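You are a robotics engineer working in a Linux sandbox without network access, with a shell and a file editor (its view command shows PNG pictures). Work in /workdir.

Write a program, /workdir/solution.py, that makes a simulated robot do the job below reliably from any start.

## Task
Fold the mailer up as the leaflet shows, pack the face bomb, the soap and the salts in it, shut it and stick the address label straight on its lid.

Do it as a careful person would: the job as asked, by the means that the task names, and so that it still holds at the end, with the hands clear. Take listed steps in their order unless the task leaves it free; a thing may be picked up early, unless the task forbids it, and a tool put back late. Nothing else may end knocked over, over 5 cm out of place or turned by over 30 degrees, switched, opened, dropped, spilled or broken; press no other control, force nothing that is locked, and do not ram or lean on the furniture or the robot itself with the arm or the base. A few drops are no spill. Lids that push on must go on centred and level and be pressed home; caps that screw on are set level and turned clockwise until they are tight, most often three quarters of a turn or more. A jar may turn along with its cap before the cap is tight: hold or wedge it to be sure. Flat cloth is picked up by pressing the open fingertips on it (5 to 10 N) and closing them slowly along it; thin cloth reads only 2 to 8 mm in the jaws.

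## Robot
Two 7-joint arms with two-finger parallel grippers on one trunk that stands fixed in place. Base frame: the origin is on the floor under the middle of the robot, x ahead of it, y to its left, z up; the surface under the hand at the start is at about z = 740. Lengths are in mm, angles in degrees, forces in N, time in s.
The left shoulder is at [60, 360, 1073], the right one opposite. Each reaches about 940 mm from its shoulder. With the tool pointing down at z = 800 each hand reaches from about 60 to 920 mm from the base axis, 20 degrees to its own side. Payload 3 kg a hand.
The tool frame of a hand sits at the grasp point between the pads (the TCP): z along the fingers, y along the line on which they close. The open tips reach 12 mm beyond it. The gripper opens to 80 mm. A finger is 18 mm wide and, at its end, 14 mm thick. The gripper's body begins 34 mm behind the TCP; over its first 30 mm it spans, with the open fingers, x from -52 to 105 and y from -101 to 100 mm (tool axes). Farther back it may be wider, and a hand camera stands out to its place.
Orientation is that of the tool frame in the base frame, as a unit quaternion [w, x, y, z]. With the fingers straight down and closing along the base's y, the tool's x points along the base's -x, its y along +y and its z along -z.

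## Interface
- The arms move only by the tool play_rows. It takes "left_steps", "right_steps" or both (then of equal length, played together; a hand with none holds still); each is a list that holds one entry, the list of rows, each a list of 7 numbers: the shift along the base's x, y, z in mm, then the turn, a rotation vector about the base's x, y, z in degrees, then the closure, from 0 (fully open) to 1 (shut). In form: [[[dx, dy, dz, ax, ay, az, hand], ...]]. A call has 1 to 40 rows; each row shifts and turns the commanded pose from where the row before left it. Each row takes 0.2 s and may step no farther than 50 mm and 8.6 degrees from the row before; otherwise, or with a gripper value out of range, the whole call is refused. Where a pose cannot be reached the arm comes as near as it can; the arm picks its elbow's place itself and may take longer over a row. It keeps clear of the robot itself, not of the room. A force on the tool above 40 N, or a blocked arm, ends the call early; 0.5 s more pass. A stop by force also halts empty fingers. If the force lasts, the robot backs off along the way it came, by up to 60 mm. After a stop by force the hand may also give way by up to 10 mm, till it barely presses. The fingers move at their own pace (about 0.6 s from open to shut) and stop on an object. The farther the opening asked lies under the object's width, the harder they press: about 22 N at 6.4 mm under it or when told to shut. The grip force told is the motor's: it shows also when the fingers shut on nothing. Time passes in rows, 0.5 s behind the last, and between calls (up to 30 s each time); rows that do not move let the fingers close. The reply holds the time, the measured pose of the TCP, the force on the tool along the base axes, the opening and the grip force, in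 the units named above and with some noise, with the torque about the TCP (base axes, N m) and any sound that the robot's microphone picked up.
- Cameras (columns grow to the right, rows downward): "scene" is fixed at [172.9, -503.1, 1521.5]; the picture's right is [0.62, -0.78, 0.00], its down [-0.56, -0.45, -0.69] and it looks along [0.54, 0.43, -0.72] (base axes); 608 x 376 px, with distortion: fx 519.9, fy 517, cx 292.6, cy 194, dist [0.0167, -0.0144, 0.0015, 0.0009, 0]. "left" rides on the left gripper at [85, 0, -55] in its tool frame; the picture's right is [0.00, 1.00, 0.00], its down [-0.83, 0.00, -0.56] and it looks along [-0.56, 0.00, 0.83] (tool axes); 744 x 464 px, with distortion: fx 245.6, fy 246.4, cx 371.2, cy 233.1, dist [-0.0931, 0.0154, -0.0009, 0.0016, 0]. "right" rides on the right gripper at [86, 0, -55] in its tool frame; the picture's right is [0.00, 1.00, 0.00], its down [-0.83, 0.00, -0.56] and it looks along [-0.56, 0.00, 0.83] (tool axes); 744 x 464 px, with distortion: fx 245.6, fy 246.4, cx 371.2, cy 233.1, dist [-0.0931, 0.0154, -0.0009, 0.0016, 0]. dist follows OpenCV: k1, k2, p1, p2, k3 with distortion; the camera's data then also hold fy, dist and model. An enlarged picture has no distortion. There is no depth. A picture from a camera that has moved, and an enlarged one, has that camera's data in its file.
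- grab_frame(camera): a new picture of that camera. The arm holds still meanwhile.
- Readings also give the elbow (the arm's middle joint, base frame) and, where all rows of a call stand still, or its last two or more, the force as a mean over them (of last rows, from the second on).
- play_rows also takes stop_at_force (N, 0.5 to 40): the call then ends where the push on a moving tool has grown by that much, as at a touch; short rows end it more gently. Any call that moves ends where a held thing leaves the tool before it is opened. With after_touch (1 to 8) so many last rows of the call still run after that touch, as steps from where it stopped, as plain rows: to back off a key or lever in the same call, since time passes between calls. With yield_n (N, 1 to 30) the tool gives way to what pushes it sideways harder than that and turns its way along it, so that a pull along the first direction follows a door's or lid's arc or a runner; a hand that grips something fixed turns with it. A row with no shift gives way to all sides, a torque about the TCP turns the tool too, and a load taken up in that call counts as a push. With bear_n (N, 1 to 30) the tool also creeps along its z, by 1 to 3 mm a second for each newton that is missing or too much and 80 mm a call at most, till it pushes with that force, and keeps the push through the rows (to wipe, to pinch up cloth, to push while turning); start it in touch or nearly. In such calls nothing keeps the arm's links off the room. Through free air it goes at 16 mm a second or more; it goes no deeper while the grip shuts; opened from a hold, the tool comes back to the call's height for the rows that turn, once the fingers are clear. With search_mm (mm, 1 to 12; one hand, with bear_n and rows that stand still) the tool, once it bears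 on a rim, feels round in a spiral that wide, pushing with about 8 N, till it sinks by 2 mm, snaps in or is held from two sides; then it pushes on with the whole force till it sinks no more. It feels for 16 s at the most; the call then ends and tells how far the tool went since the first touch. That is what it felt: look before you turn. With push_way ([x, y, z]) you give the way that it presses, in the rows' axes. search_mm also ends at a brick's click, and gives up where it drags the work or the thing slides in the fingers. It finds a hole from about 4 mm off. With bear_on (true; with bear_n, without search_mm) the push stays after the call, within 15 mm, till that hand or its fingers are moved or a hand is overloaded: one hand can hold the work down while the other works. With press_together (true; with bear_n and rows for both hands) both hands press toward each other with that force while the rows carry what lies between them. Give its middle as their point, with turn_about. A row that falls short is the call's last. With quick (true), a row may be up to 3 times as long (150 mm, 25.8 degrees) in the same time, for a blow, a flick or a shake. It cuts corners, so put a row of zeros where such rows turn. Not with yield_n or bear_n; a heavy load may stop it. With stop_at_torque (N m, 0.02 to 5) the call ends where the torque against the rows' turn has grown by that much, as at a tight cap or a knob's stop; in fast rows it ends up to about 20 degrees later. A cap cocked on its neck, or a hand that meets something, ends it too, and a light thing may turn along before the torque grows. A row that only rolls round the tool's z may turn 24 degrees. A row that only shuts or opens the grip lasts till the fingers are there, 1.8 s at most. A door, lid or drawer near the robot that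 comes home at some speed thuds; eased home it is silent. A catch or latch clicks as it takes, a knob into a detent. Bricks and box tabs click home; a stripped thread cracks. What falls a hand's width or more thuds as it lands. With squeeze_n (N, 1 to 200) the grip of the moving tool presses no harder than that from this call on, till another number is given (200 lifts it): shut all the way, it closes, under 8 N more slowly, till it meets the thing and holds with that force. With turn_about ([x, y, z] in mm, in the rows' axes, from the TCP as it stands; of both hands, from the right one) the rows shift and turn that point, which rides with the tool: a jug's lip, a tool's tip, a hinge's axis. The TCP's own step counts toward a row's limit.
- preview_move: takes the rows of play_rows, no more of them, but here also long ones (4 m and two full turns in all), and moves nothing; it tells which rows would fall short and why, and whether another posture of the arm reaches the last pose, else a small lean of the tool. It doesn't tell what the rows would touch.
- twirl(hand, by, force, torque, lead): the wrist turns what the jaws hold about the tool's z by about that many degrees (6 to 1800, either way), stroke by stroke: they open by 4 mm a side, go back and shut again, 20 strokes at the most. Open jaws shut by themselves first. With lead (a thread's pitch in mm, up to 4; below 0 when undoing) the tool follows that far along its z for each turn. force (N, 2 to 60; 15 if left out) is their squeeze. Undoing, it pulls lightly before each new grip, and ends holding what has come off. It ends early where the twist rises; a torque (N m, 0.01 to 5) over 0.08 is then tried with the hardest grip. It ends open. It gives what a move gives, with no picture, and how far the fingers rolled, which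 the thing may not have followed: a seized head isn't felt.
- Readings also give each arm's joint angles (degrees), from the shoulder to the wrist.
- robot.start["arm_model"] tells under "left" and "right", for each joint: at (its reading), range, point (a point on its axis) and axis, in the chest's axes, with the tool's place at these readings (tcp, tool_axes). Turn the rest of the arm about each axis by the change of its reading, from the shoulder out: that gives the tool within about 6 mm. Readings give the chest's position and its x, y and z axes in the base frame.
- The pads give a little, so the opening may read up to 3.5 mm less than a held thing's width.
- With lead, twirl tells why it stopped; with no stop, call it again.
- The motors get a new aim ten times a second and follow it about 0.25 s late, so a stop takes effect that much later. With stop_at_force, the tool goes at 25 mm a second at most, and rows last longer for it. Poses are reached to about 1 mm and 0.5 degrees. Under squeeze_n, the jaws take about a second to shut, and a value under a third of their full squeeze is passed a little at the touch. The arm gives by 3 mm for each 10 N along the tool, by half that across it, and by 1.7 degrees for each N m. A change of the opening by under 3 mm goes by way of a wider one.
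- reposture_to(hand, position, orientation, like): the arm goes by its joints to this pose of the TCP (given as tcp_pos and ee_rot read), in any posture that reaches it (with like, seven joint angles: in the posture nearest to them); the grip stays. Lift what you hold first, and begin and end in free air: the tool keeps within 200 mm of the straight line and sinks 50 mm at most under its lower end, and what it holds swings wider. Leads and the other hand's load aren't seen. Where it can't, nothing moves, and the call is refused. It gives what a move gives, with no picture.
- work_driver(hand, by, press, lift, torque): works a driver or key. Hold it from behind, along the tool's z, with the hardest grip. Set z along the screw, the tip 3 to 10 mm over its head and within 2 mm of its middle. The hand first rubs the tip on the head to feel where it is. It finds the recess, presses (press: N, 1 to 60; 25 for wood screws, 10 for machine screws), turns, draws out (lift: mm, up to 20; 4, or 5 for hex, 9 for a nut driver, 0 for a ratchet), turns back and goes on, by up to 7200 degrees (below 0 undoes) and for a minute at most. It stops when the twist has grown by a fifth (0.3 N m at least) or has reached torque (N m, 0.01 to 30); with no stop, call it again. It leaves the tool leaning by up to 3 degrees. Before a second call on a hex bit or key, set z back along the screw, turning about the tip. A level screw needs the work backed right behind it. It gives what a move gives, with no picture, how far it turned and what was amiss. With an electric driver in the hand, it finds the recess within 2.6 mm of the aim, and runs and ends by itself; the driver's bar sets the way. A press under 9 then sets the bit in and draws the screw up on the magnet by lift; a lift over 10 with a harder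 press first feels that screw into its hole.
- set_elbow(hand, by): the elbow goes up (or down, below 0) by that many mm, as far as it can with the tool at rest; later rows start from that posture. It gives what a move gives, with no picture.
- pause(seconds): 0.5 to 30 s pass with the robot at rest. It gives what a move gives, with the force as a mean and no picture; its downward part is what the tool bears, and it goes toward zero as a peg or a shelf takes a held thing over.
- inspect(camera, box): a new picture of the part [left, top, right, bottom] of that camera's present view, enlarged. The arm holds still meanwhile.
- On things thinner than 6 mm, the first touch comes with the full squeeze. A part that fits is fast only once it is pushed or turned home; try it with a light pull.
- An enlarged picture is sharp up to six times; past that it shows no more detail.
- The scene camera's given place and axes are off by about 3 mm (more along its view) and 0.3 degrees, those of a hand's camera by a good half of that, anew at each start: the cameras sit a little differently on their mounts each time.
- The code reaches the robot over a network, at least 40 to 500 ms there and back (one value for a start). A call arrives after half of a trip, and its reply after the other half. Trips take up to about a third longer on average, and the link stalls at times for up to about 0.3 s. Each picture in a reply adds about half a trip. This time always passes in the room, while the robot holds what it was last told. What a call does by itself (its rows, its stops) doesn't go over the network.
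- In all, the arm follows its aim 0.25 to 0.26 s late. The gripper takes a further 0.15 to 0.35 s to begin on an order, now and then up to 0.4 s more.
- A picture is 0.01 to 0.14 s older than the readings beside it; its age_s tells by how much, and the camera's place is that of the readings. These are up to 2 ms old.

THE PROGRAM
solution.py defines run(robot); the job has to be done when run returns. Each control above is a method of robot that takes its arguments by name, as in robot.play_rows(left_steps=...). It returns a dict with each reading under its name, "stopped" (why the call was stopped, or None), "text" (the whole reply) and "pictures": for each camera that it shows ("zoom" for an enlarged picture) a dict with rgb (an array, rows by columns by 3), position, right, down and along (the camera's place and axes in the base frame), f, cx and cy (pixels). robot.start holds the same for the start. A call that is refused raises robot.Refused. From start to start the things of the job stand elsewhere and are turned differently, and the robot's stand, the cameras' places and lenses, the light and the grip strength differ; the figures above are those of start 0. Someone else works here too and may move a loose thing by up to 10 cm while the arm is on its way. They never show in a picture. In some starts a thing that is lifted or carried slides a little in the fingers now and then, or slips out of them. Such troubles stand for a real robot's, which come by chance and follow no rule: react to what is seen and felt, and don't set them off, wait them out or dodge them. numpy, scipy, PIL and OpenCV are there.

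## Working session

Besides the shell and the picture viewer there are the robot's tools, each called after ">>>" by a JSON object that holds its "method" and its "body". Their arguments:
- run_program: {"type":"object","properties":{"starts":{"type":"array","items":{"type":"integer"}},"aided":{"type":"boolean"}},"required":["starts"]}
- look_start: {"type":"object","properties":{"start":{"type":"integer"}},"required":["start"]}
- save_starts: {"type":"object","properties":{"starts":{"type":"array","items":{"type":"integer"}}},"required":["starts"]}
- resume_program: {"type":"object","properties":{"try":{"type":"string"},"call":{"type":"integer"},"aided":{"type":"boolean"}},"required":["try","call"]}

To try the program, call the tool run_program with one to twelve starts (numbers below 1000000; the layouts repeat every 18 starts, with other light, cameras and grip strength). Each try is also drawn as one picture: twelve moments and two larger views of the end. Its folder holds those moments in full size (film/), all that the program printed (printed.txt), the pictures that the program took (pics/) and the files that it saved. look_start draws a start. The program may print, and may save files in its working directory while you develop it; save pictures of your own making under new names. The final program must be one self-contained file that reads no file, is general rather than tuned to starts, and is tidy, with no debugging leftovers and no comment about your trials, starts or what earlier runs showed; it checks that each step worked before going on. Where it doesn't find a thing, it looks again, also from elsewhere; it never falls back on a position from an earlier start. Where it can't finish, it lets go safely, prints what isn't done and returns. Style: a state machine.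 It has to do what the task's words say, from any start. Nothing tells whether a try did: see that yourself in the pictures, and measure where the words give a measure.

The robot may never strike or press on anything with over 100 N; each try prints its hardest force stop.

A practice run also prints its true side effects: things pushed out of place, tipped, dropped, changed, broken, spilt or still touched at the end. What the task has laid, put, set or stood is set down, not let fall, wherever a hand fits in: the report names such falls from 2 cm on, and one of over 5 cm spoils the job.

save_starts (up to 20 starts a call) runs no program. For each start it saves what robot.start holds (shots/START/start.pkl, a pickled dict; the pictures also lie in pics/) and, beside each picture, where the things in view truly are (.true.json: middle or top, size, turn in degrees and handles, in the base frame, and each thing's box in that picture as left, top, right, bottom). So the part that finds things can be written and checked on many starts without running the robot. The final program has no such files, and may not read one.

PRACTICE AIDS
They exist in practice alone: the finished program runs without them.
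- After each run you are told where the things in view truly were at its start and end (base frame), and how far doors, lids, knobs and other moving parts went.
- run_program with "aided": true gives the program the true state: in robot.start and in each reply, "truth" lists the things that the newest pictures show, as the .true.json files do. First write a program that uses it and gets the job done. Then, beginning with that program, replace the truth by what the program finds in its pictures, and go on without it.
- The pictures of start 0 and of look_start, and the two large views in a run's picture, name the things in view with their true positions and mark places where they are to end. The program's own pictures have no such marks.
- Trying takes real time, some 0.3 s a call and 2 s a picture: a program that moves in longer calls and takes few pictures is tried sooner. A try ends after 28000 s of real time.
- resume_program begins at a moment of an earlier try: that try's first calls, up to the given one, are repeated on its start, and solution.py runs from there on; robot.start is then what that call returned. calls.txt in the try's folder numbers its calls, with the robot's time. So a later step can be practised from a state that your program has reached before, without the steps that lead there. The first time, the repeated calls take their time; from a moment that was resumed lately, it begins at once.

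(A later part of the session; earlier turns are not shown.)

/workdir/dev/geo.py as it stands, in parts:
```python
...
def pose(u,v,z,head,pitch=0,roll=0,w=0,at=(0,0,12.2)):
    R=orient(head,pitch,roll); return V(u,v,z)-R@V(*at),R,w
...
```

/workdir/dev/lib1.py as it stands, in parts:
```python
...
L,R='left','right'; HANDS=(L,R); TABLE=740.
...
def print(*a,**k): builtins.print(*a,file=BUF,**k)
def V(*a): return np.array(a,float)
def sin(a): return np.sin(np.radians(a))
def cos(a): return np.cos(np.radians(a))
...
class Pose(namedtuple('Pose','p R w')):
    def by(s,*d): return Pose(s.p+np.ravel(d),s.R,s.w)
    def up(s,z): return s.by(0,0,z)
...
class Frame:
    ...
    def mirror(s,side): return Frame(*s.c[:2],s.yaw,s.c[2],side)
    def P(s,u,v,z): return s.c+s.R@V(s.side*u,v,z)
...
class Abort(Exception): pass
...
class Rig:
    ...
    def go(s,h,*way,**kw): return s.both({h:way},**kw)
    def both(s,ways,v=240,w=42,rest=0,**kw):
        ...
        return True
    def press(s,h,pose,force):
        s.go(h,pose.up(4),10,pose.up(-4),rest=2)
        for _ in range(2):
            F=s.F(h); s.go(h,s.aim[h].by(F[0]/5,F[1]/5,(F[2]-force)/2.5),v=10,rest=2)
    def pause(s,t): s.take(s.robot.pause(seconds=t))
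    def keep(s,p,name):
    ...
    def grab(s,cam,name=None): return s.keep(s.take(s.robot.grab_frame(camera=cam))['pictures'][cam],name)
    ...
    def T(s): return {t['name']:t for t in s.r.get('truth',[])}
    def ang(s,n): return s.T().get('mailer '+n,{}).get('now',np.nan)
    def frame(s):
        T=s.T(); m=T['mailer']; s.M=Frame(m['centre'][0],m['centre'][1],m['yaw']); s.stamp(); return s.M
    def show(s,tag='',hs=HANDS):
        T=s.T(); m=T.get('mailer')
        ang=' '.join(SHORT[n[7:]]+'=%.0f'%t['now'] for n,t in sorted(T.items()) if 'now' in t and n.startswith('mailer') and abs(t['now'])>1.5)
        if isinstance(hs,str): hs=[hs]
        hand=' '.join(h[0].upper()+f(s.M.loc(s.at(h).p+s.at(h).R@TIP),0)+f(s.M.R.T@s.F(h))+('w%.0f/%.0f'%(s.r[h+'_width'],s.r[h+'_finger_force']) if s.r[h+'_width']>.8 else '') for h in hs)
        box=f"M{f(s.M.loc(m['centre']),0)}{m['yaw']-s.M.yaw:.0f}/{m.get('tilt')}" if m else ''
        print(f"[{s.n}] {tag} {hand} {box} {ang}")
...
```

```bash
cd /workdir
cat > dev/f1.py <<'E'
def chain(angles,v):
    """underside point (v,z) of the middle strip at flat coordinate v, hinges front/back/lid/flap"""
    p=V(-54,1.5); t=0
    for a,v0,v1 in zip(angles,(-54,54,112,216.5),(54,112,216.5,999)):
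        if v>v0: t+=a; p=p+(min(v,v1)-v0)*V(cos(t),sin(t))
    return p+1.5*V(sin(t),-cos(t))
def bend(name,a):
    e=min(a,17)+min(a,3)
    return (a,.66*e,.45*e,0) if name=='front wall' else (0,a,.65*e,0)
def lift_flap(g,name,top):
    def at(a,pre,dz=0):
        h=chain(bend(name,a),221)[1]
        d=np.interp(h,[25,60],[0,17]); pitch=np.interp(h,[20,50,110],[0,25,40])
        v,z=chain(bend(name,a),221+d*.8)
        return M(82.5-pre*np.interp(h,[50,90],[1,.3]),v,z+dz,0,pitch,at=(-8.7,14+.34*d,12.2-d))
    for pre in (3,4,5):
        M=g.frame()
        g.go(R,at(0,-5,60),at(0,-5,6),20,at(0,-5,2.5),4,at(0,-4,.2),at(0,pre,.2),rest=2); g.show('in')
        g.go(R,*[at(a,pre) for a in (1,2,3,4)],v=40); g.show('a4')
        g.go(R,*[at(a,pre) for a in (6,8,10,12,15)],v=60); g.show('a15')
        g.go(R,*[at(a,pre) for a in np.linspace(20,top,(top-20)//8)],v=100); g.show('top')
        if g.ang(name)>10: return at
    raise Abort()
def start_front(g):
    M=g.frame()
    hold=M(0,-75,3.3,pitch=15,w=70,at=TOE)
    g.both({L:[hold.up(150),hold.up(10)],R:[M(140,120,250,-45),M(100,235,120,0)]})
    g.press(L,hold,20); g.grab(L); g.show('hold',L)
    at=lift_flap(g,'front wall',45)
    g.grab('scene','s0')
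    g.go(R,*[at(a,0) for a in (38,30,22,15,9)],v=140); g.show('down')
    g.go(R,at(9,-25),at(9,-25,60),v=100); g.go(L,20,hold.up(6),100,hold.up(40)); g.grab(L); g.show('free')
def side_hold(g,h,side):
    M=g.frame().mirror(side); hold=M(192,0,3.3,head=0,pitch=15,w=66,at=TOE)
    g.go(h,g.aim[h].up(60),hold.up(100),hold.up(10)); g.press(h,hold,22); g.show('hold',h)
def front_wall(g):
    M=g.frame(); U=-30; a0=g.ang('front wall')
    def at(a,r,drop=0,pitch=0): return M(U,-54-r*cos(a)-1.5*sin(a),1.5+r*sin(a)-1.5*cos(a),pitch=pitch,at=(-8.7,0,12.2-drop))
    g.go(R,M(100,0,150,-45),M(U,-125,100),at(a0,70,10,15)); g.grab(R)
    g.go(R,20,at(a0,56,10,15),40,*[at(a,56,10,15) for a in np.linspace(a0,55,6)[1:]]); g.show('a55')
    g.go(R,*[at(a,58,10,15) for a in(65,75)],*[at(a,49,0,15+(a-85)*.2) for a in range(85,146,10)],20,at(152,51,0,27),v=60,rest=2); g.show('over')
    g.pause(20); g.show('held')
    g.go(R,*[at(a,52,0,20) for a in (130,110,90,70)],M(U,-110,110),v=80); g.show('free')
def back_wall(g):
    M=g.frame(); U=30
    g.go(R,M(100,0,150,-45),M(100,235,120,0)); g.grab(L)
    lift_flap(g,'back wall',85); M=g.M
    def at(a,v,u,head,pitch,lid=0,y=0): return M(u,*chain((0,a,lid,0),v),head,pitch,at=(-8.7,y,12.2))
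    g.go(R,at(100,222,68,10,38,11,14),at(115,222,65,30,30,11,14),at(120,222,60,60,20,11,14),at(120,215,U+14,90,15,11,14),v=100); g.show('a120')
    g.go(R,at(120,160,U,90,15,7),at(120,103,-10,90,15),v=80); g.show('slid')
    g.go(R,at(130,103,-15,90,15),at(140,103,-15,90,15),20,at(152,105,-15,90,15),v=50,rest=2); g.show('over')
    g.grab('scene','s1'); g.grab(L)
    g.pause(20); g.show('held')
    g.go(R,at(130,104,0,90,15),at(110,104,0,90,15),M(0,130,55,90,15),v=60); g.show('free')
    g.grab(L,'l'); g.show(); g.grab('scene','s2')
E
cat > dev/m.py <<'E'
def main(g):
    start_front(g); side_hold(g,L,-1); front_wall(g); back_wall(g)
E
dev/mk lib1.py f1.py m.py
```

```text
(no output)
```

>>> {"method": "run_program", "body": {"starts": [17], "aided": true}}

```text
start 17: the program ran to its end; ended at 45 s after 17 calls; force stops 0; side effects: order box front is still touched; picture: runs/024_start17/film.png
truly, at the start (base frame, mm): mailer middle [548.0, -18.0, 741.0], turned -97.0 degrees; face bomb middle [472.0, 265.0, 756.0], turned -139.0 degrees; mailer inside top [552.0, -18.0, 743.0], turned -97.0 degrees; soap middle [556.0, 278.0, 754.0], turned -81.0 degrees; salts middle [640.0, 292.0, 755.0], turned -81.0 degrees; address label middle [600.0, -459.0, 815.0], turned -70.0 degrees; mailer right wall top middle [530.0, -177.0, 741.0], turned to 0.0 degrees (shut 90.0, open 0.0); mailer right inner wall middle [526.0, -208.0, 741.0], turned to 0.0 degrees (shut 90.0, open 0.0); mailer right outer wall middle [533.0, -144.0, 741.0], turned to -0.0 degrees (shut 90.0, open 0.0); mailer right front ear middle [453.0, -126.0, 741.0], turned to -0.0 degrees (shut 90.0, open 0.0); mailer right back ear middle [616.0, -145.0, 741.0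], turned to 0.0 degrees (shut 90.0, open 0.0); mailer right lid wing middle [700.0, -144.0, 741.0], turned to 0.0 degrees (shut 90.0, open 0.0); mailer front wall middle [466.0, -8.0, 741.0], turned to 0.0 degrees (shut 90.0, open 0.0); mailer back wall middle [631.0, -27.0, 741.0], turned to -0.0 degrees (shut 90.0, open 0.0); order pan middle [556.0, 278.0, 745.0], turned -81.0 degrees; mailer lid middle [712.0, -37.0, 741.0], turned to -0.0 degrees (shut 90.0, open 0.0)
truly, at the end (base frame, mm): mailer middle [550.0, -14.0, 742.0], turned -94.0 degrees; face bomb middle [472.0, 265.0, 756.0], turned -139.0 degrees; mailer inside top [554.0, -15.0, 743.0], turned -94.0 degrees; soap middle [556.0, 278.0, 754.0], turned -81.0 degrees; salts middle [640.0, 292.0, 755.0], turned -81.0 degrees; address label middle [600.0, -459.0, 815.0], turned -70.0 degrees; mailer front wall middle [468.0, -8.0, 741.0], turned to 0.2 degrees (shut 90.0, open 0.0); mailer left front ear middle [477.0, 110.0, 741.0], turned to 0.0 degrees (shut 90.0, open 0.0); mailer right front ear middle [460.0, -127.0, 742.0], turned to 0.0 degrees (shut 90.0, open 0.0); mailer left outer wall middle [559.0, 113.0, 742.0], turned to 0.3 degrees (shut 90.0, open 0.0); mailer right outer wall middle [541.0, -142.0, 742.0], turned to 0.3 degrees (shut 90.0, open 0.0); mailer back wall middle [633.0, -20.0, 742.0], turned to -0.5 degrees (shut 90.0, open 0.0); mailer left wall top middle [562.0, 145.0, 742.0], turned to -0.0 degrees (shut 90.0, open 0.0); mailer right wall top middle [539.0, -174.0, 742.0], turned to -0.0 degrees (shut 90.0, open 0.0); mailer left back ear middle [640.0, 98.0, 742.0], turned to 0.0 degrees (shut 90.0, open 0.0); mailer right back ear middle [623.0, -139.0, 742.0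], turned to 0.0 degrees (shut 90.0, open 0.0)
truly, parts that move: mailer right wall top turns from 90 (shut) to 0 (open) degrees: 0 at the start, 0 to 0 on the way, -0 at the end; mailer right inner wall turns from 90 (shut) to 0 (open) degrees: 0 at the start, 0 to 0 on the way, 0 at the end; mailer right outer wall turns from 90 (shut) to 0 (open) degrees: -0 at the start, -0 to 0.3 on the way, 0.3 at the end; mailer right front ear turns from 90 (shut) to 0 (open) degrees: -0 at the start, -0 to -0 on the way, 0 at the end; mailer right back ear turns from 90 (shut) to 0 (open) degrees: 0 at the start, 0 to 0 on the way, 0 at the end; mailer right lid wing turns from 90 (shut) to 0 (open) degrees: 0 at the start, 0 to 0.1 on the way, 0 at the end; mailer front wall turns from 90 (shut) to 0 (open) degrees: 0 at the start, 0 to 0.3 on the way, 0.2 at the end; mailer back wall turns from 90 (shut) to 0 (open) degrees: -0 at the start, -0.5 to -0 on the way, -0.5 at the end
```

```bash
cd /workdir && ./last
```

```text
/workdir/runs/024_start17
[5] hold L(0,-67,5)(-3.0,-2.0,20.4)w70/0 M(-0,1,1)0/0 
[6] in L(0,-68,5)(-2.2,-2.5,20.0)w70/0 R(89,234,0)(2.7,0.7,1.4) M(0,0,2)0/0 
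[7] a4 L(0,-68,5)(-3.8,-2.3,21.3)w70/0 R(85,239,31)(0.1,-0.1,-0.3) M(0,0,2)1/0 
[8] a15 L(0,-68,5)(-2.7,-1.7,20.0)w70/0 R(78,222,107)(-0.9,-0.3,0.1) M(0,0,2)1/0 
[9] top L(0,-68,5)(-2.7,-1.0,19.9)w70/0 R(78,121,220)(-0.6,-0.6,-0.1) M(0,0,2)1/0 
[10] in L(-1,-68,5)(-2.2,-1.0,20.2)w70/0 R(89,235,0)(3.6,1.0,0.3) M(-1,-0,2)0/0 
[11] a4 L(-1,-67,5)(-3.2,-0.2,20.6)w70/0 R(85,238,32)(0.7,0.7,-0.2) M(-2,1,2)1/0 
[12] a15 L(-1,-67,5)(-1.9,0.4,18.1)w70/0 R(76,222,106)(1.0,0.1,-0.3) M(-2,1,2)1/0 
[13] top L(-1,-67,5)(-1.8,-0.9,19.6)w70/0 R(78,120,221)(0.3,-0.2,0.4) M(-2,1,2)1/0 
[14] in L(-1,-68,5)(-2.7,0.2,19.9)w70/0 R(88,235,0)(4.7,-1.1,1.4) M(-1,-0,2)0/0 
[15] a4 L(-1,-68,5)(-1.6,2.0,19.0)w70/0 R(85,239,31)(0.1,0.2,-0.4) M(-2,-0,2)1/0 
[16] a15 L(-1,-68,5)(-1.6,0.7,19.8)w70/0 R(76,222,106)(0.5,-0.4,-0.5) M(-2,-0,2)1/0 
[17] top L(-1,-68,5)(-1.2,1.7,18.6)w70/0 R(77,121,220)(0.1,-0.2,-0.4) M(-2,-0,2)1/0 
[17] ABORT L(-1,-68,5)(-1.2,1.7,18.6)w70/0 R(77,121,220)(0.1,-0.2,-0.4) M(-2,-0,2)1/0 
```

```bash
cd /workdir && python3 - <<'E'
import pickle,numpy as np
from scipy.spatial.transform import Rotation as Rot
S=pickle.load(open('runs/024_start17/S.pkl','rb'))['log']
for e in S:
    if 'left_torque' not in e: continue
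    q=e['left_ee_rot']; R=Rot.from_quat([*q[1:],q[0]]).as_matrix(); c=e['cmd']['left']
    print(e['n'],e['clock'],e['left_torque'],np.degrees(Rot.from_matrix(R@np.array(c[1]).T).as_rotvec()).round(2),(np.array(e['left_tcp_pos'])-c[0]).round(1),e['left_force'])
E
```

```text
1 2.8 [-0.01, 0.0, -0.01] [ 0.21 -0.09  0.09] [-1.8 -0.3 -1.7] [-1.5, -0.1, -0.5]
2 4.8 [-0.01, 0.07, 0.02] [-0.   -0.09 -0.06] [-0.9 -0.   3.8] [-1.2, 0.3, 8.8]
3 6.4 [0.03, 0.12, -0.06] [-0.01 -0.2  -0.06] [-0.5 -0.3  7.8] [-0.4, 3.8, 19.0]
4 7.5 [0.07, 0.11, -0.03] [-0.01 -0.2  -0.06] [-0.3 -1.   8.6] [-2.7, 2.9, 20.4]
6 12.3 [0.11, 0.11, -0.05] [-0.01 -0.2  -0.06] [-0.3 -1.   8.6] [-2.0, 3.1, 20.6]
7 14.3 [0.11, 0.16, 0.11] [-0.05 -0.19  0.29] [ 0.  -1.   8.6] [-1.8, 4.0, 21.3]
8 16.9 [0.07, 0.12, 0.13] [-0.05 -0.19  0.29] [ 0.  -1.   8.6] [-1.4, 2.9, 20.0]
9 19.4 [0.06, 0.1, 0.04] [-0.04 -0.2   0.17] [ 0.  -1.   8.6] [-0.7, 2.8, 19.9]
10 24.8 [0.09, 0.1, 0.31] [ 0.02 -0.19  0.65] [ 0.6 -1.   8.6] [-1.0, 2.7, 19.8]
11 26.8 [0.13, 0.11, 0.45] [-0.02 -0.3   0.87] [ 1.1 -0.9  8.6] [0.1, 3.2, 20.6]
12 29.4 [0.09, 0.1, 0.29] [-0.01 -0.3   0.76] [ 1.  -0.9  8.6] [0.6, 1.8, 18.1]
13 32.0 [0.14, 0.05, 0.28] [-0.01 -0.3   0.76] [ 1.  -0.9  8.6] [-0.7, 1.9, 19.6]
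14 37.8 [0.09, 0.13, 0.5] [-0.05 -0.3   1.1 ] [ 0.9 -0.6  8.5] [-1.0, 3.6, 19.2]
15 39.9 [0.05, 0.05, 0.41] [-0.02 -0.3   0.87] [ 0.9 -0.5  8.5] [2.1, 1.4, 19.0]
16 42.7 [0.09, 0.1, 0.4] [-0.01 -0.3   0.76] [ 0.9 -0.6  8.5] [0.8, 1.5, 19.8]
17 45.3 [0.16, 0.06, 0.32] [-0.01 -0.3   0.76] [ 0.9 -0.6  8.5] [1.8, 1.0, 18.6]
```

```bash
cd /workdir
cat > dev/f1.py <<'E'
def lift_edge(g,h,E,radius,top,push,shrink,heel=True,lean=0,roll=1):
    """E: frame with the hinge along its u axis, the free edge at v=radius. roll=+1: wrist rolls to +u."""
    def at(a,inward,dz=0,k=None):
        r=radius-inward; z=1.5+radius*sin(a)-1.5*cos(a)
        ro=min(23,np.degrees(np.arcsin(min(1,z/34)))); bias=np.interp(z,[12,26],[7,-7])*roll
        u=-14*roll; v=r*cos(a)+1.5*sin(a)
        if heel: return E(u,v,z+dz+.4,90+bias,-lean,-ro*roll,at=(-8.7,-14*roll,12.2))
        return E(u,v,z+dz+.4,-90+bias,lean,ro*roll,at=(8.7,14*roll,12.2))
    g.go(h,at(0,-4,50),at(0,-4,6),20,at(0,-4,2.5),4,at(0,-4),at(0,2),rest=2)
    F=(E.R.T@g.F(h))[1]; pre=2+(push-F)/2.2; g.show('in',h)
    g.go(h,4,at(0,pre),rest=2); g.show('in%.1f'%pre)
    ang=lambda z:np.degrees(np.arcsin(z/radius))
    way=lambda A:[at(a,pre+np.interp(radius*sin(a),*shrink)) for a in A]
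    g.go(h,*way([ang(z) for z in(2,4,7,10,13)]),v=40); g.show('z13')
    g.go(h,*way([ang(z) for z in(16,20,23,26)]),v=40); g.show('z26')
    g.go(h,*way(np.linspace(ang(26),top,9)[1:]),v=100); g.show('top')
def front_wall(g):
    M=g.frame()
    hold=M(-15,-10,3.3,pitch=-30,w=70,at=HEEL)
    g.both({L:[hold.up(150),hold.up(10)],R:[M(60,-150,200)]})
    g.press(L,hold,26); g.grab(R); g.show('hold',L)
    for k in range(2):
        M=g.frame(); E=Frame(*M.P(32,-54,0)[:2],M.yaw+180)
        lift_edge(g,R,E,58,45,7.5,([0,26,40],[0,2,0]),roll=-1)
        if g.ang('front wall')>30: break
    else: raise Abort()
    g.go(R,g.aim[R].by(M.R@V(0,-35,0)),M(80,-130,120),v=100); g.show('free')
    g.go(L,20,hold.up(6),240,hold.up(30))
def side_hold(g,h,side):
    M=g.frame().mirror(side); hold=M(192,0,3.3,head=0,pitch=15,w=66,at=TOE)
    g.go(h,g.aim[h].up(60),hold.up(100),hold.up(10)); g.press(h,hold,26); g.show('hold',h)
def back_wall(g):
    M=g.frame()
    hold=M(0,30,3.3,pitch=10,w=70,at=TOE)
    g.both({L:[hold.up(30),hold.up(10)],R:[M(220,-100,150),M(220,150,150),M(70,240,100,pitch=8)]})
    g.press(L,hold,24); g.grab(L); g.show('hold',L)
    for k in range(2):
        M=g.frame(); E=Frame(*M.P(50,54,0)[:2],M.yaw)
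        lift_edge(g,R,E,214,60,5,([0,35,80,160],[0,1,3,5]),heel=False,lean=8)
        if g.ang('back wall')>30: break
    else: raise Abort()
    g.grab('scene','s')
E
cat > dev/m.py <<'E'
def main(g):
    front_wall(g); back_wall(g)
E
dev/mk lib1.py f1.py m.py; python3 - <<'E'
exec(open('/workdir/dev/lib1.py').read())
E=Frame(0,0,0,0)
for roll in(1,-1):
  for P,x in((E(-14*roll,58,10,90+7*roll,0,-20*roll,at=(-8.7,-14*roll,12.2)),-8.7),(E(-14*roll,58,10,-90+7*roll,0,20*roll,at=(8.7,14*roll,12.2)),8.7)):
    print(roll,[P.p+P.R@V(x,y,12.2) for y in(-14,14)],P.p-100*P.R[:,2])
E
```

```text
(no output)
```

```bash
cd /workdir && python3 - <<'E'
exec(open('/workdir/dev/lib1.py').read()); print=builtins.print
E=Frame(0,0,0,0)
for roll in(1,-1):
  for P,x in((E(-14*roll,58,10,90+7*roll,0,-20*roll,at=(-8.7,-14*roll,12.2)),-8.7),(E(-14*roll,58,10,-90+7*roll,0,20*roll,at=(8.7,14*roll,12.2)),8.7)):
    print(roll,[P.p+P.R@V(x,y,12.2) for y in(-14,14)],P.p-100*P.R[:,2])
E
```

```text
1 [array([-14.,  58.,  10.]), array([12.1, 61.2,  0.4])] [ 36.1  72.9 110.6]
1 [array([12.1, 61.2,  0.4]), array([-14.,  58.,  10.])] [ 36.1  72.9 110.6]
-1 [array([-12.1,  61.2,   0.4]), array([14., 58., 10.])] [-36.1  72.9 110.6]
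-1 [array([14., 58., 10.]), array([-12.1,  61.2,   0.4])] [-36.1  72.9 110.6]
```

>>> {"method": "run_program", "body": {"starts": [17], "aided": true}}

```text
start 17: the program ran to its end; ended at 15 s after 8 calls; force stops 1, the hardest at 40 N; side effects: order box is still touched; picture: runs/025_start17/film.png
truly, at the start (base frame, mm): mailer middle [548.0, -18.0, 741.0], turned -97.0 degrees; face bomb middle [472.0, 265.0, 756.0], turned -139.0 degrees; mailer inside top [552.0, -18.0, 743.0], turned -97.0 degrees; soap middle [556.0, 278.0, 754.0], turned -81.0 degrees; salts middle [640.0, 292.0, 755.0], turned -81.0 degrees; address label middle [600.0, -459.0, 815.0], turned -70.0 degrees; mailer right wall top middle [530.0, -177.0, 741.0], turned to 0.0 degrees (shut 90.0, open 0.0); mailer right inner wall middle [526.0, -208.0, 741.0], turned to 0.0 degrees (shut 90.0, open 0.0); mailer right outer wall middle [533.0, -144.0, 741.0], turned to -0.0 degrees (shut 90.0, open 0.0); mailer right front ear middle [453.0, -126.0, 741.0], turned to -0.0 degrees (shut 90.0, open 0.0); mailer right back ear middle [616.0, -145.0, 741.0], turned to 0.0 degrees (shut 90.0, open 0.0); mailer right lid wing middle [700.0, -144.0, 741.0], turned to 0.0 degrees (shut 90.0, open 0.0); mailer front wall middle [466.0, -8.0, 741.0], turned to 0.0 degrees (shut 90.0, open 0.0); mailer back wall middle [631.0, -27.0, 741.0], turned to -0.0 degrees (shut 90.0, open 0.0); order pan middle [556.0, 278.0, 745.0], turned -81.0 degrees; mailer lid middle [712.0, -37.0, 741.0], turned to -0.0 degrees (shut 90.0, open 0.0)
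truly, at the end (base frame, mm): mailer middle [551.0, -19.0, 742.0], turned -96.0 degrees; face bomb middle [472.0, 265.0, 756.0], turned -139.0 degrees; mailer inside top [555.0, -19.0, 743.0], turned -96.0 degrees; soap middle [556.0, 278.0, 754.0], turned -81.0 degrees; salts middle [640.0, 292.0, 755.0], turned -81.0 degrees; address label middle [600.0, -459.0, 815.0], turned -70.0 degrees; mailer front wall middle [469.0, -11.0, 742.0], turned to 1.0 degrees (shut 90.0, open 0.0); mailer right front ear middle [458.0, -129.0, 742.0], turned to 0.0 degrees (shut 90.0, open 0.0); mailer back wall middle [634.0, -28.0, 742.0], turned to -0.0 degrees (shut 90.0, open 0.0); mailer left outer wall middle [564.0, 108.0, 742.0], turned to 0.6 degrees (shut 90.0, open 0.0); mailer left front ear middle [482.0, 107.0, 742.0], turned to 0.0 degrees (shut 90.0, open 0.0); mailer left back ear middle [644.0, 91.0, 742.0], turned to 0.0 degrees (shut 90.0, open 0.0); mailer right outer wall middle [538.0, -146.0, 742.0], turned to 0.0 degrees (shut 90.0, open 0.0); mailer left wall top middle [567.0, 140.0, 742.0], turned to -0.0 degrees (shut 90.0, open 0.0); mailer right back ear middle [620.0, -145.0, 742.0], turned to 0.0 degrees (shut 90.0, open 0.0); mailer right wall top middle [535.0, -178.0, 742.0], turned to -0.0 degrees (shut 90.0, open 0.0)
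truly, parts that move: mailer right wall top turns from 90 (shut) to 0 (open) degrees: 0 at the start, 0 to 0 on the way, -0 at the end; mailer right inner wall turns from 90 (shut) to 0 (open) degrees: 0 at the start, 0 to 0 on the way, 0 at the end; mailer right outer wall turns from 90 (shut) to 0 (open) degrees: -0 at the start, -0 to -0 on the way, 0 at the end; mailer right front ear turns from 90 (shut) to 0 (open) degrees: -0 at the start, -0 to -0 on the way, 0 at the end; mailer right back ear turns from 90 (shut) to 0 (open) degrees: 0 at the start, 0 to 0 on the way, 0 at the end; mailer right lid wing turns from 90 (shut) to 0 (open) degrees: 0 at the start, 0 to 0 on the way, 0 at the end; mailer front wall turns from 90 (shut) to 0 (open) degrees: 0 at the start, 0 to 1 on the way, 1 at the end; mailer back wall turns from 90 (shut) to 0 (open) degrees: -0 at the start, -0 to -0 on the way, -0 at the end
```

```bash
cd /workdir && ./last
```

```text
/workdir/runs/025_start17
[5] hold L(-15,-18,7)(-1.7,-4.7,25.4)w70/0 M(0,0,1)0/0 
[6] in R(31,-122,0)(-0.5,-0.5,0.3) M(-0,1,1)0/0 
[7] in5.2 L(-15,-17,7)(-1.7,-2.7,24.4)w70/0 R(31,-120,0)(1.2,-6.9,1.1) M(-0,1,1)0/0 
   STOP 8 stopped in row 3 (left hand): the force on the tool passed its limit at 40 N (the readings are from 
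[8] ABORT L(-14,-16,7)(-0.0,0.4,2.2)w70/0 R(33,-119,1)(-0.6,-0.5,0.6) M(1,3,2)1/0 
```

```bash
cd /workdir && python3 - <<'E'
s=open('/workdir/dev/lib1.py').read()
a=s.index("    def press("); b=s.index("    def pause(")
s=s[:a]+'''    def press(s,h,pose,force,brace=(0,0,0)):
        s.go(h,pose.up(4),10,pose.up(-5),rest=2)
        for k in (0,1,1,1):
            E=s.F(h)-V(0,0,force)-k*V(*brace)
            if k and np.abs(E).max()<1.5: break
            s.go(h,s.aim[h].by(E/V(4,4,2.5)),v=8,rest=2)
'''+s[b:]
open('/workdir/dev/lib1.py','w').write(s)
s=open('/workdir/dev/f1.py').read()
s=s.replace("g.press(L,hold,26); g.grab(R)","g.press(L,hold,22,M.R@V(0,4.5,0)); g.grab(R)").replace("g.press(L,hold,24); g.grab(L)","g.press(L,hold,20,M.R@V(0,-3,0)); g.grab(L)")
s=s.replace("""    F=(E.R.T@g.F(h))[1]; pre=2+(push-F)/2.2; g.show('in',h)
    g.go(h,4,at(0,pre),rest=2); g.show('in%.1f'%pre)
""","""    pre=2
    for _ in range(4):
        F=(E.R.T@g.F(h))[1]
        if F>push-1.5: break
        pre+=(push-F)/3; g.go(h,4,at(0,pre),rest=2)
    g.show('in%.1f'%pre)
""")
open('/workdir/dev/f1.py','w').write(s)
E
dev/mk lib1.py f1.py m.py
```

```text
(no output)
```

>>> {"method": "run_program", "body": {"starts": [17], "aided": true}}

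```text
start 17: the program ran to its end; ended at 48 s after 25 calls; force stops 0; side effects: order box is still touched; order box flap is still touched; picture: runs/026_start17/film.png
truly, at the start (base frame, mm): mailer middle [548.0, -18.0, 741.0], turned -97.0 degrees; face bomb middle [472.0, 265.0, 756.0], turned -139.0 degrees; mailer inside top [552.0, -18.0, 743.0], turned -97.0 degrees; soap middle [556.0, 278.0, 754.0], turned -81.0 degrees; salts middle [640.0, 292.0, 755.0], turned -81.0 degrees; address label middle [600.0, -459.0, 815.0], turned -70.0 degrees; mailer right wall top middle [530.0, -177.0, 741.0], turned to 0.0 degrees (shut 90.0, open 0.0); mailer right inner wall middle [526.0, -208.0, 741.0], turned to 0.0 degrees (shut 90.0, open 0.0); mailer right outer wall middle [533.0, -144.0, 741.0], turned to -0.0 degrees (shut 90.0, open 0.0); mailer right front ear middle [453.0, -126.0, 741.0], turned to -0.0 degrees (shut 90.0, open 0.0); mailer right back ear middle [616.0, -145.0, 741.0], turned to 0.0 degrees (shut 90.0, open 0.0); mailer right lid wing middle [700.0, -144.0, 741.0], turned to 0.0 degrees (shut 90.0, open 0.0); mailer front wall middle [466.0, -8.0, 741.0], turned to 0.0 degrees (shut 90.0, open 0.0); mailer back wall middle [631.0, -27.0, 741.0], turned to -0.0 degrees (shut 90.0, open 0.0); order pan middle [556.0, 278.0, 745.0], turned -81.0 degrees; mailer lid middle [712.0, -37.0, 741.0], turned to -0.0 degrees (shut 90.0, open 0.0)
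truly, at the end (base frame, mm): mailer middle [549.0, -18.0, 741.0], turned -96.0 degrees; mailer inside top [553.0, -18.0, 743.0], turned -96.0 degrees; salts middle [640.0, 292.0, 755.0], turned -81.0 degrees; address label middle [600.0, -459.0, 815.0], turned -70.0 degrees; mailer back wall middle [626.0, -26.0, 759.0], turned to 35.9 degrees (shut 90.0, open 0.0); mailer tuck flap middle [697.0, -33.0, 896.0], turned to 5.7 degrees (shut 90.0, open 0.0); mailer lid middle [669.0, -30.0, 824.0], turned to 31.2 degrees (shut 90.0, open 0.0); mailer front wall middle [467.0, -10.0, 749.0], turned to 14.7 degrees (shut 90.0, open 0.0); mailer right back ear middle [613.0, -143.0, 758.0], turned to 0.0 degrees (shut 90.0, open 0.0); mailer left back ear middle [636.0, 93.0, 758.0], turned to 0.2 degrees (shut 90.0, open 0.0); mailer right lid wing middle [659.0, -138.0, 824.0], turned to 0.0 degrees (shut 90.0, open 0.0); mailer right outer wall middle [536.0, -145.0, 742.0], turned to 0.1 degrees (shut 90.0, open 0.0); mailer left outer wall middle [561.0, 109.0, 742.0], turned to 0.2 degrees (shut 90.0, open 0.0); mailer left lid wing middle [680.0, 78.0, 824.0], turned to 0.1 degrees (shut 90.0, open 0.0); mailer right wall top middle [533.0, -177.0, 742.0], turned to -0.0 degrees (shut 90.0, open 0.0); mailer left wall top middle [564.0, 141.0, 742.0], turned to -0.0 degrees (shut 90.0, open 0.0)
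truly, parts that move: mailer right wall top turns from 90 (shut) to 0 (open) degrees: 0 at the start, 0 to 0 on the way, -0 at the end; mailer right inner wall turns from 90 (shut) to 0 (open) degrees: 0 at the start, 0 to 0 on the way, 0 at the end; mailer right outer wall turns from 90 (shut) to 0 (open) degrees: -0 at the start, -0 to 0.1 on the way, 0.1 at the end; mailer right front ear turns from 90 (shut) to 0 (open) degrees: -0 at the start, -0 to -0 on the way, 0 at the end; mailer right back ear turns from 90 (shut) to 0 (open) degrees: 0 at the start, 0 to 0 on the way, 0 at the end; mailer right lid wing turns from 90 (shut) to 0 (open) degrees: 0 at the start, 0 to 0 on the way, 0 at the end; mailer front wall turns from 90 (shut) to 0 (open) degrees: 0 at the start, 0 to 38.9 on the way, 14.7 at the end; mailer back wall turns from 90 (shut) to 0 (open) degrees: -0 at the start, -0 to 35.9 on the way, 35.9 at the end
```

```bash
cd /workdir && ./last
```

```text
/workdir/runs/026_start17
[7] hold L(-16,-17,7)(2.1,5.1,19.2)w70/0 M(0,0,1)0/0 
[9] in3.5 L(-16,-18,7)(2.0,5.2,19.0)w70/0 R(31,-121,0)(-1.1,-6.7,1.4) M(0,0,1)0/0 
[10] z13 L(-16,-17,7)(2.5,6.0,19.6)w70/0 R(30,-119,7)(-1.3,-7.2,-2.1) M(-0,1,1)1/0 F=10
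[11] z26 L(-17,-17,7)(-0.3,5.8,18.2)w70/0 R(33,-114,20)(2.2,-10.4,-0.9) M(-1,3,1)2/0 F=21
[12] top L(-17,-17,7)(0.0,6.4,19.5)w70/0 R(33,-105,35)(3.7,-9.5,1.0) M(-1,3,1)2/0 F=39
[13] free L(-17,-17,7)(-0.2,6.0,18.0)w70/0 R(80,-130,119)(0.0,-0.2,-0.2) M(-1,3,1)2/0 F=15
[20] hold L(1,39,4)(-1.5,-3.5,21.1)w70/0 M(1,0,1)0/0 F=15
[21] in2.0 L(-0,39,4)(-1.4,-3.9,20.8)w70/0 R(48,278,2)(0.4,4.5,-0.1) M(0,0,1)0/0 F=15
[22] z13 L(0,39,4)(-1.8,-3.6,20.5)w70/0 R(48,278,11)(-0.8,3.7,0.9) M(0,0,1)0/0 B=2 F=15 lid=2
[23] z26 L(0,39,4)(-1.4,-4.0,20.4)w70/0 R(52,275,24)(1.2,8.5,0.4) M(0,0,1)-1/0 B=3 F=15 lid=5
[24] top L(1,39,4)(-1.2,-4.2,20.9)w70/0 R(51,167,183)(0.3,1.4,0.6) M(0,0,1)-1/0 B=36 F=15 lid=31 flap=6
```

```bash
cd /workdir
cat > dev/f1.py <<'E'
def lift_edge(g,h,E,radius,push,shrink,heel=True,lean=0,roll=1):
    """E: frame with the hinge along its u axis, the free edge at v=radius. roll=+1: wrist rolls to +u."""
    def at(a,inward,dz=0):
        r=radius-inward; z=1.5+(radius-inward*min(1,a/30))*sin(a)-1.5*cos(a)
        ro=min(23,np.degrees(np.arcsin(min(1,z/34)))); bias=np.interp(z,[12,26],[7,0])*roll
        u=-14*roll; v=r*cos(a)+1.5*sin(a)
        if heel: return E(u,v,z+dz+.4,90+bias,-lean,-ro*roll,at=(-8.7,-14*roll,12.2))
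        return E(u,v,z+dz+.4,-90+bias,lean,ro*roll,at=(8.7,14*roll,12.2))
    g.go(h,at(0,-4,50),at(0,-4,6),20,at(0,-4,2.5),4,at(0,-4),at(0,1.5),rest=2)
    pre=1.5
    for _ in range(4):
        F=(E.R.T@g.F(h))[1]
        if F>push-1.5: break
        pre+=(push-F)/3; g.go(h,4,at(0,pre),rest=2)
    g.show('in%.1f'%pre)
    off=E.R@V(0,F/3-pre,0)
    arc=lambda a,dz=0:at(a,np.interp(radius*sin(a),*shrink),dz).by(off)
    g.go(h,*[arc(np.degrees(np.arcsin(z/radius))) for z in(2,4,7,10,13,16,20,23,26)],v=40); g.show('z26')
    return arc
def front_wall(g):
    M=g.frame(); U=32
    hold=M(-10,22,3.3,90,25,w=70,at=TOE)
    g.both({L:[M(-100,0,200,180,w=70),hold.up(100),hold.up(10)],R:[M(80,-150,200)]})
    g.press(L,hold,24,M.R@V(0,4.5,0)); g.grab(R); g.show('hold',L)
    for k in range(2):
        M=g.frame(); E=Frame(*M.P(U,-54,0)[:2],M.yaw+180)
        arc=lift_edge(g,R,E,58,7.5,([0,20,40],[2.5,3.5,1.5]),roll=-1)
        g.go(R,*[arc(a) for a in (32,40,48,55)],v=60); g.show('a55')
        if g.ang('front wall')>30: break
    else: raise Abort()
    def at(a,r,pitch=0,roll=0): return M(U-14,-54-r*cos(a)-1.5*sin(a),1.5+r*sin(a)-1.5*cos(a),-90,pitch,roll,at=(-8.7,14,12.2))
    g.go(R,at(70,58,0,15).up(-4),at(85,58,0,8).up(-8),*[at(a,49,(a-85)*.45) for a in range(95,146,10)],20,at(152,51,27),v=60,rest=2); g.show('over')
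    g.pause(20); g.show('held')
    g.go(R,*[at(a,52,25) for a in (130,110,90,70)],M(U,-110,110),v=80); g.show('free')
    g.go(L,20,hold.up(6),240,hold.up(80))
def side_hold(g,h,side):
    M=g.frame().mirror(side); hold=M(182,0,3.3,head=0,pitch=22,w=66,at=TOE)
    g.go(h,hold.up(100).by(M.R@V(30*side,0,0)),hold.up(10)); g.press(h,hold,27); g.show('hold',h)
def back_lift(g):
    M=g.frame()
    hold=M(0,-15,3.3,pitch=6,w=70,at=TOE)
    g.both({L:[M(-40,0,120,180,w=70),hold.up(100)],R:[M(240,-100,170),M(240,150,170),M(70,240,100,pitch=8)]})
    g.go(L,hold.up(10))
    g.press(L,hold,18,M.R@V(0,-3,0)); g.grab(L); g.show('hold',L)
    for k in range(2):
        M=g.frame(); E=Frame(*M.P(50,54,0)[:2],M.yaw)
        arc=lift_edge(g,R,E,214,4.5,([0,40,80,120,160],[1.5,2,1.5,.7,-.5]),heel=False,lean=8)
        g.go(R,*[arc(a) for a in (10,14,18,22,26,30)],v=80); g.show('a30')
        if g.ang('back wall')>15: break
    else: raise Abort()
    g.go(R,*[arc(a) for a in (38,46,54,62,70)],v=150); g.show('a70')
    g.go(R,*[arc(a) for a in (60,50,40,30)],M(70,265,125,pitch=8),M(120,240,220),v=150); g.show('free')
    g.go(L,20,hold.up(6),240,hold.up(90),M(-180,-20,120,-135,w=66))
def back_over(g):
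    M=g.frame(); U=0
    def at(a,r,pitch=0,drop=0,u=U): return M(u,54+r*cos(a)+1.5*sin(a),1.5+r*sin(a)-1.5*cos(a)-drop,pitch=pitch,at=TOE)
    g.grab('scene'); g.show(); a0=g.ang('back wall')
    g.go(R,at(a0,235,0,-40,50),at(a0,228,0,22,50),60,*[at(a,213,0,14,50-(a-a0)/2) for a in np.linspace(a0,90,8)],v=120); g.grab(R); g.show('a90')
    g.go(R,*[at(a,198,(90-a)) for a in (100,110,122)],v=120); g.show('a120')
    g.go(R,at(120,88,-38),v=80); g.show('slid')
    g.go(R,at(130,88,-35),at(140,88,-30),20,at(146,88,-30),v=50,rest=2); g.grab(R); g.show('over')
    g.pause(20); g.show('held')
    g.go(R,*[at(a,88,-45) for a in (130,110,90,75)],M(U,140,110,pitch=-35),v=80); g.show('free')
    g.grab('scene','s'); g.show()
E
cat > dev/m.py <<'E'
def main(g):
    front_wall(g); back_lift(g); side_hold(g,L,-1); back_over(g)
E
dev/mk lib1.py f1.py m.py
```

```text
(no output)
```

>>> {"method": "run_program", "body": {"starts": [17], "aided": true}}

```text
start 17: the program ran to its end; ended at 26 s after 13 calls; force stops 0; side effects: order box is still touched; order box front is still touched; picture: runs/027_start17/film.png
truly, at the start (base frame, mm): mailer middle [548.0, -18.0, 741.0], turned -97.0 degrees; face bomb middle [472.0, 265.0, 756.0], turned -139.0 degrees; mailer inside top [552.0, -18.0, 743.0], turned -97.0 degrees; soap middle [556.0, 278.0, 754.0], turned -81.0 degrees; salts middle [640.0, 292.0, 755.0], turned -81.0 degrees; address label middle [600.0, -459.0, 815.0], turned -70.0 degrees; mailer right wall top middle [530.0, -177.0, 741.0], turned to 0.0 degrees (shut 90.0, open 0.0); mailer right inner wall middle [526.0, -208.0, 741.0], turned to 0.0 degrees (shut 90.0, open 0.0); mailer right outer wall middle [533.0,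 -144.0, 741.0], turned to -0.0 degrees (shut 90.0, open 0.0); mailer right front ear middle [453.0, -126.0, 741.0], turned to -0.0 degrees (shut 90.0, open 0.0); mailer right back ear middle [616.0, -145.0, 741.0], turned to 0.0 degrees (shut 90.0, open 0.0); mailer right lid wing middle [700.0, -144.0, 741.0], turned to 0.0 degrees (shut 90.0, open 0.0); mailer front wall middle [466.0, -8.0, 741.0], turned to 0.0 degrees (shut 90.0, open 0.0); mailer back wall middle [631.0, -27.0, 741.0], turned to -0.0 degrees (shut 90.0, open 0.0); order pan middle [556.0, 278.0, 745.0], turned -81.0 degrees; mailer lid middle [712.0, -37.0, 741.0], turned to -0.0 degrees (shut 90.0, open 0.0)
truly, at the end (base frame, mm): mailer middle [549.0, -18.0, 741.0], turned -96.0 degrees; face bomb middle [472.0, 265.0, 756.0], turned -139.0 degrees; mailer inside top [553.0, -19.0, 743.0], turned -96.0 degrees; soap middle [556.0, 278.0, 754.0], turned -81.0 degrees; salts middle [640.0, 292.0, 755.0], turned -81.0 degrees; address label middle [600.0, -459.0, 815.0], turned -70.0 degrees; mailer front wall middle [486.0, -11.0, 769.0], turned to 71.2 degrees (shut 90.0, open 0.0); mailer back wall middle [632.0, -27.0, 742.0], turned to 0.1 degrees (shut 90.0, open 0.0); mailer right front ear middle [474.0, -129.0, 768.0], turned to 0.0 degrees (shut 90.0, open 0.0); mailer left outer wall middle [563.0, 108.0, 741.0], turned to 0.0 degrees (shut 90.0, open 0.0); mailer left back ear middle [643.0, 91.0, 742.0], turned to 0.0 degrees (shut 90.0, open 0.0); mailer left front ear middle [500.0, 106.0, 768.0], turned to 0.0 degrees (shut 90.0, open 0.0); mailer right outer wall middle [536.0, -145.0, 742.0], turned to 0.0 degrees (shut 90.0, open 0.0); mailer right back ear middle [618.0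, -145.0, 742.0], turned to 0.0 degrees (shut 90.0, open 0.0); mailer lid middle [713.0, -36.0, 742.0], turned to -0.1 degrees (shut 90.0, open 0.0); mailer left wall top middle [567.0, 141.0, 742.0], turned to -0.0 degrees (shut 90.0, open 0.0)
truly, parts that move: mailer right wall top turns from 90 (shut) to 0 (open) degrees: 0 at the start, 0 to 0 on the way, 0 at the end; mailer right inner wall turns from 90 (shut) to 0 (open) degrees: 0 at the start, 0 to 0 on the way, 0 at the end; mailer right outer wall turns from 90 (shut) to 0 (open) degrees: -0 at the start, -0 to -0 on the way, 0 at the end; mailer right front ear turns from 90 (shut) to 0 (open) degrees: -0 at the start, -0 to -0 on the way, 0 at the end; mailer right back ear turns from 90 (shut) to 0 (open) degrees: 0 at the start, 0 to 0 on the way, 0 at the end; mailer right lid wing turns from 90 (shut) to 0 (open) degrees: 0 at the start, 0 to 0 on the way, 0 at the end; mailer front wall turns from 90 (shut) to 0 (open) degrees: 0 at the start, 0 to 71.2 on the way, 71.2 at the end; mailer back wall turns from 90 (shut) to 0 (open) degrees: -0 at the start, -0 to 0.1 on the way, 0.1 at the end
```

```bash
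cd /workdir && ./last
```

```text
/workdir/runs/027_start17
[7] hold L(-10,15,6)(1.0,3.8,22.6)w70/0 M(-0,1,1)0/0 
[10] in3.8 L(-10,13,6)(1.1,4.3,22.7)w70/0 R(31,-122,0)(-0.7,-6.8,1.0) M(0,-1,1)0/0 
[11] z26 L(-10,14,6)(1.6,4.8,21.7)w70/0 R(31,-116,19)(0.9,-9.8,-1.7) M(0,0,1)1/0 F=22
[12] a55 L(-10,14,6)(0.9,5.9,21.4)w70/0 R(31,-99,43)(-0.6,-9.7,5.1) M(0,0,1)1/0 F=52
   > 13 right hand out of reach, approached as far as the arm can: row 3 (row 3: the arm would meet the other arm; short by 4.0 mm and 2.0 degrees)
[13] ABORT L(-10,14,6)(2.1,5.8,21.6)w70/0 R(32,-82,49)(0.1,-3.9,0.8) M(0,0,1)1/0 F=71
```

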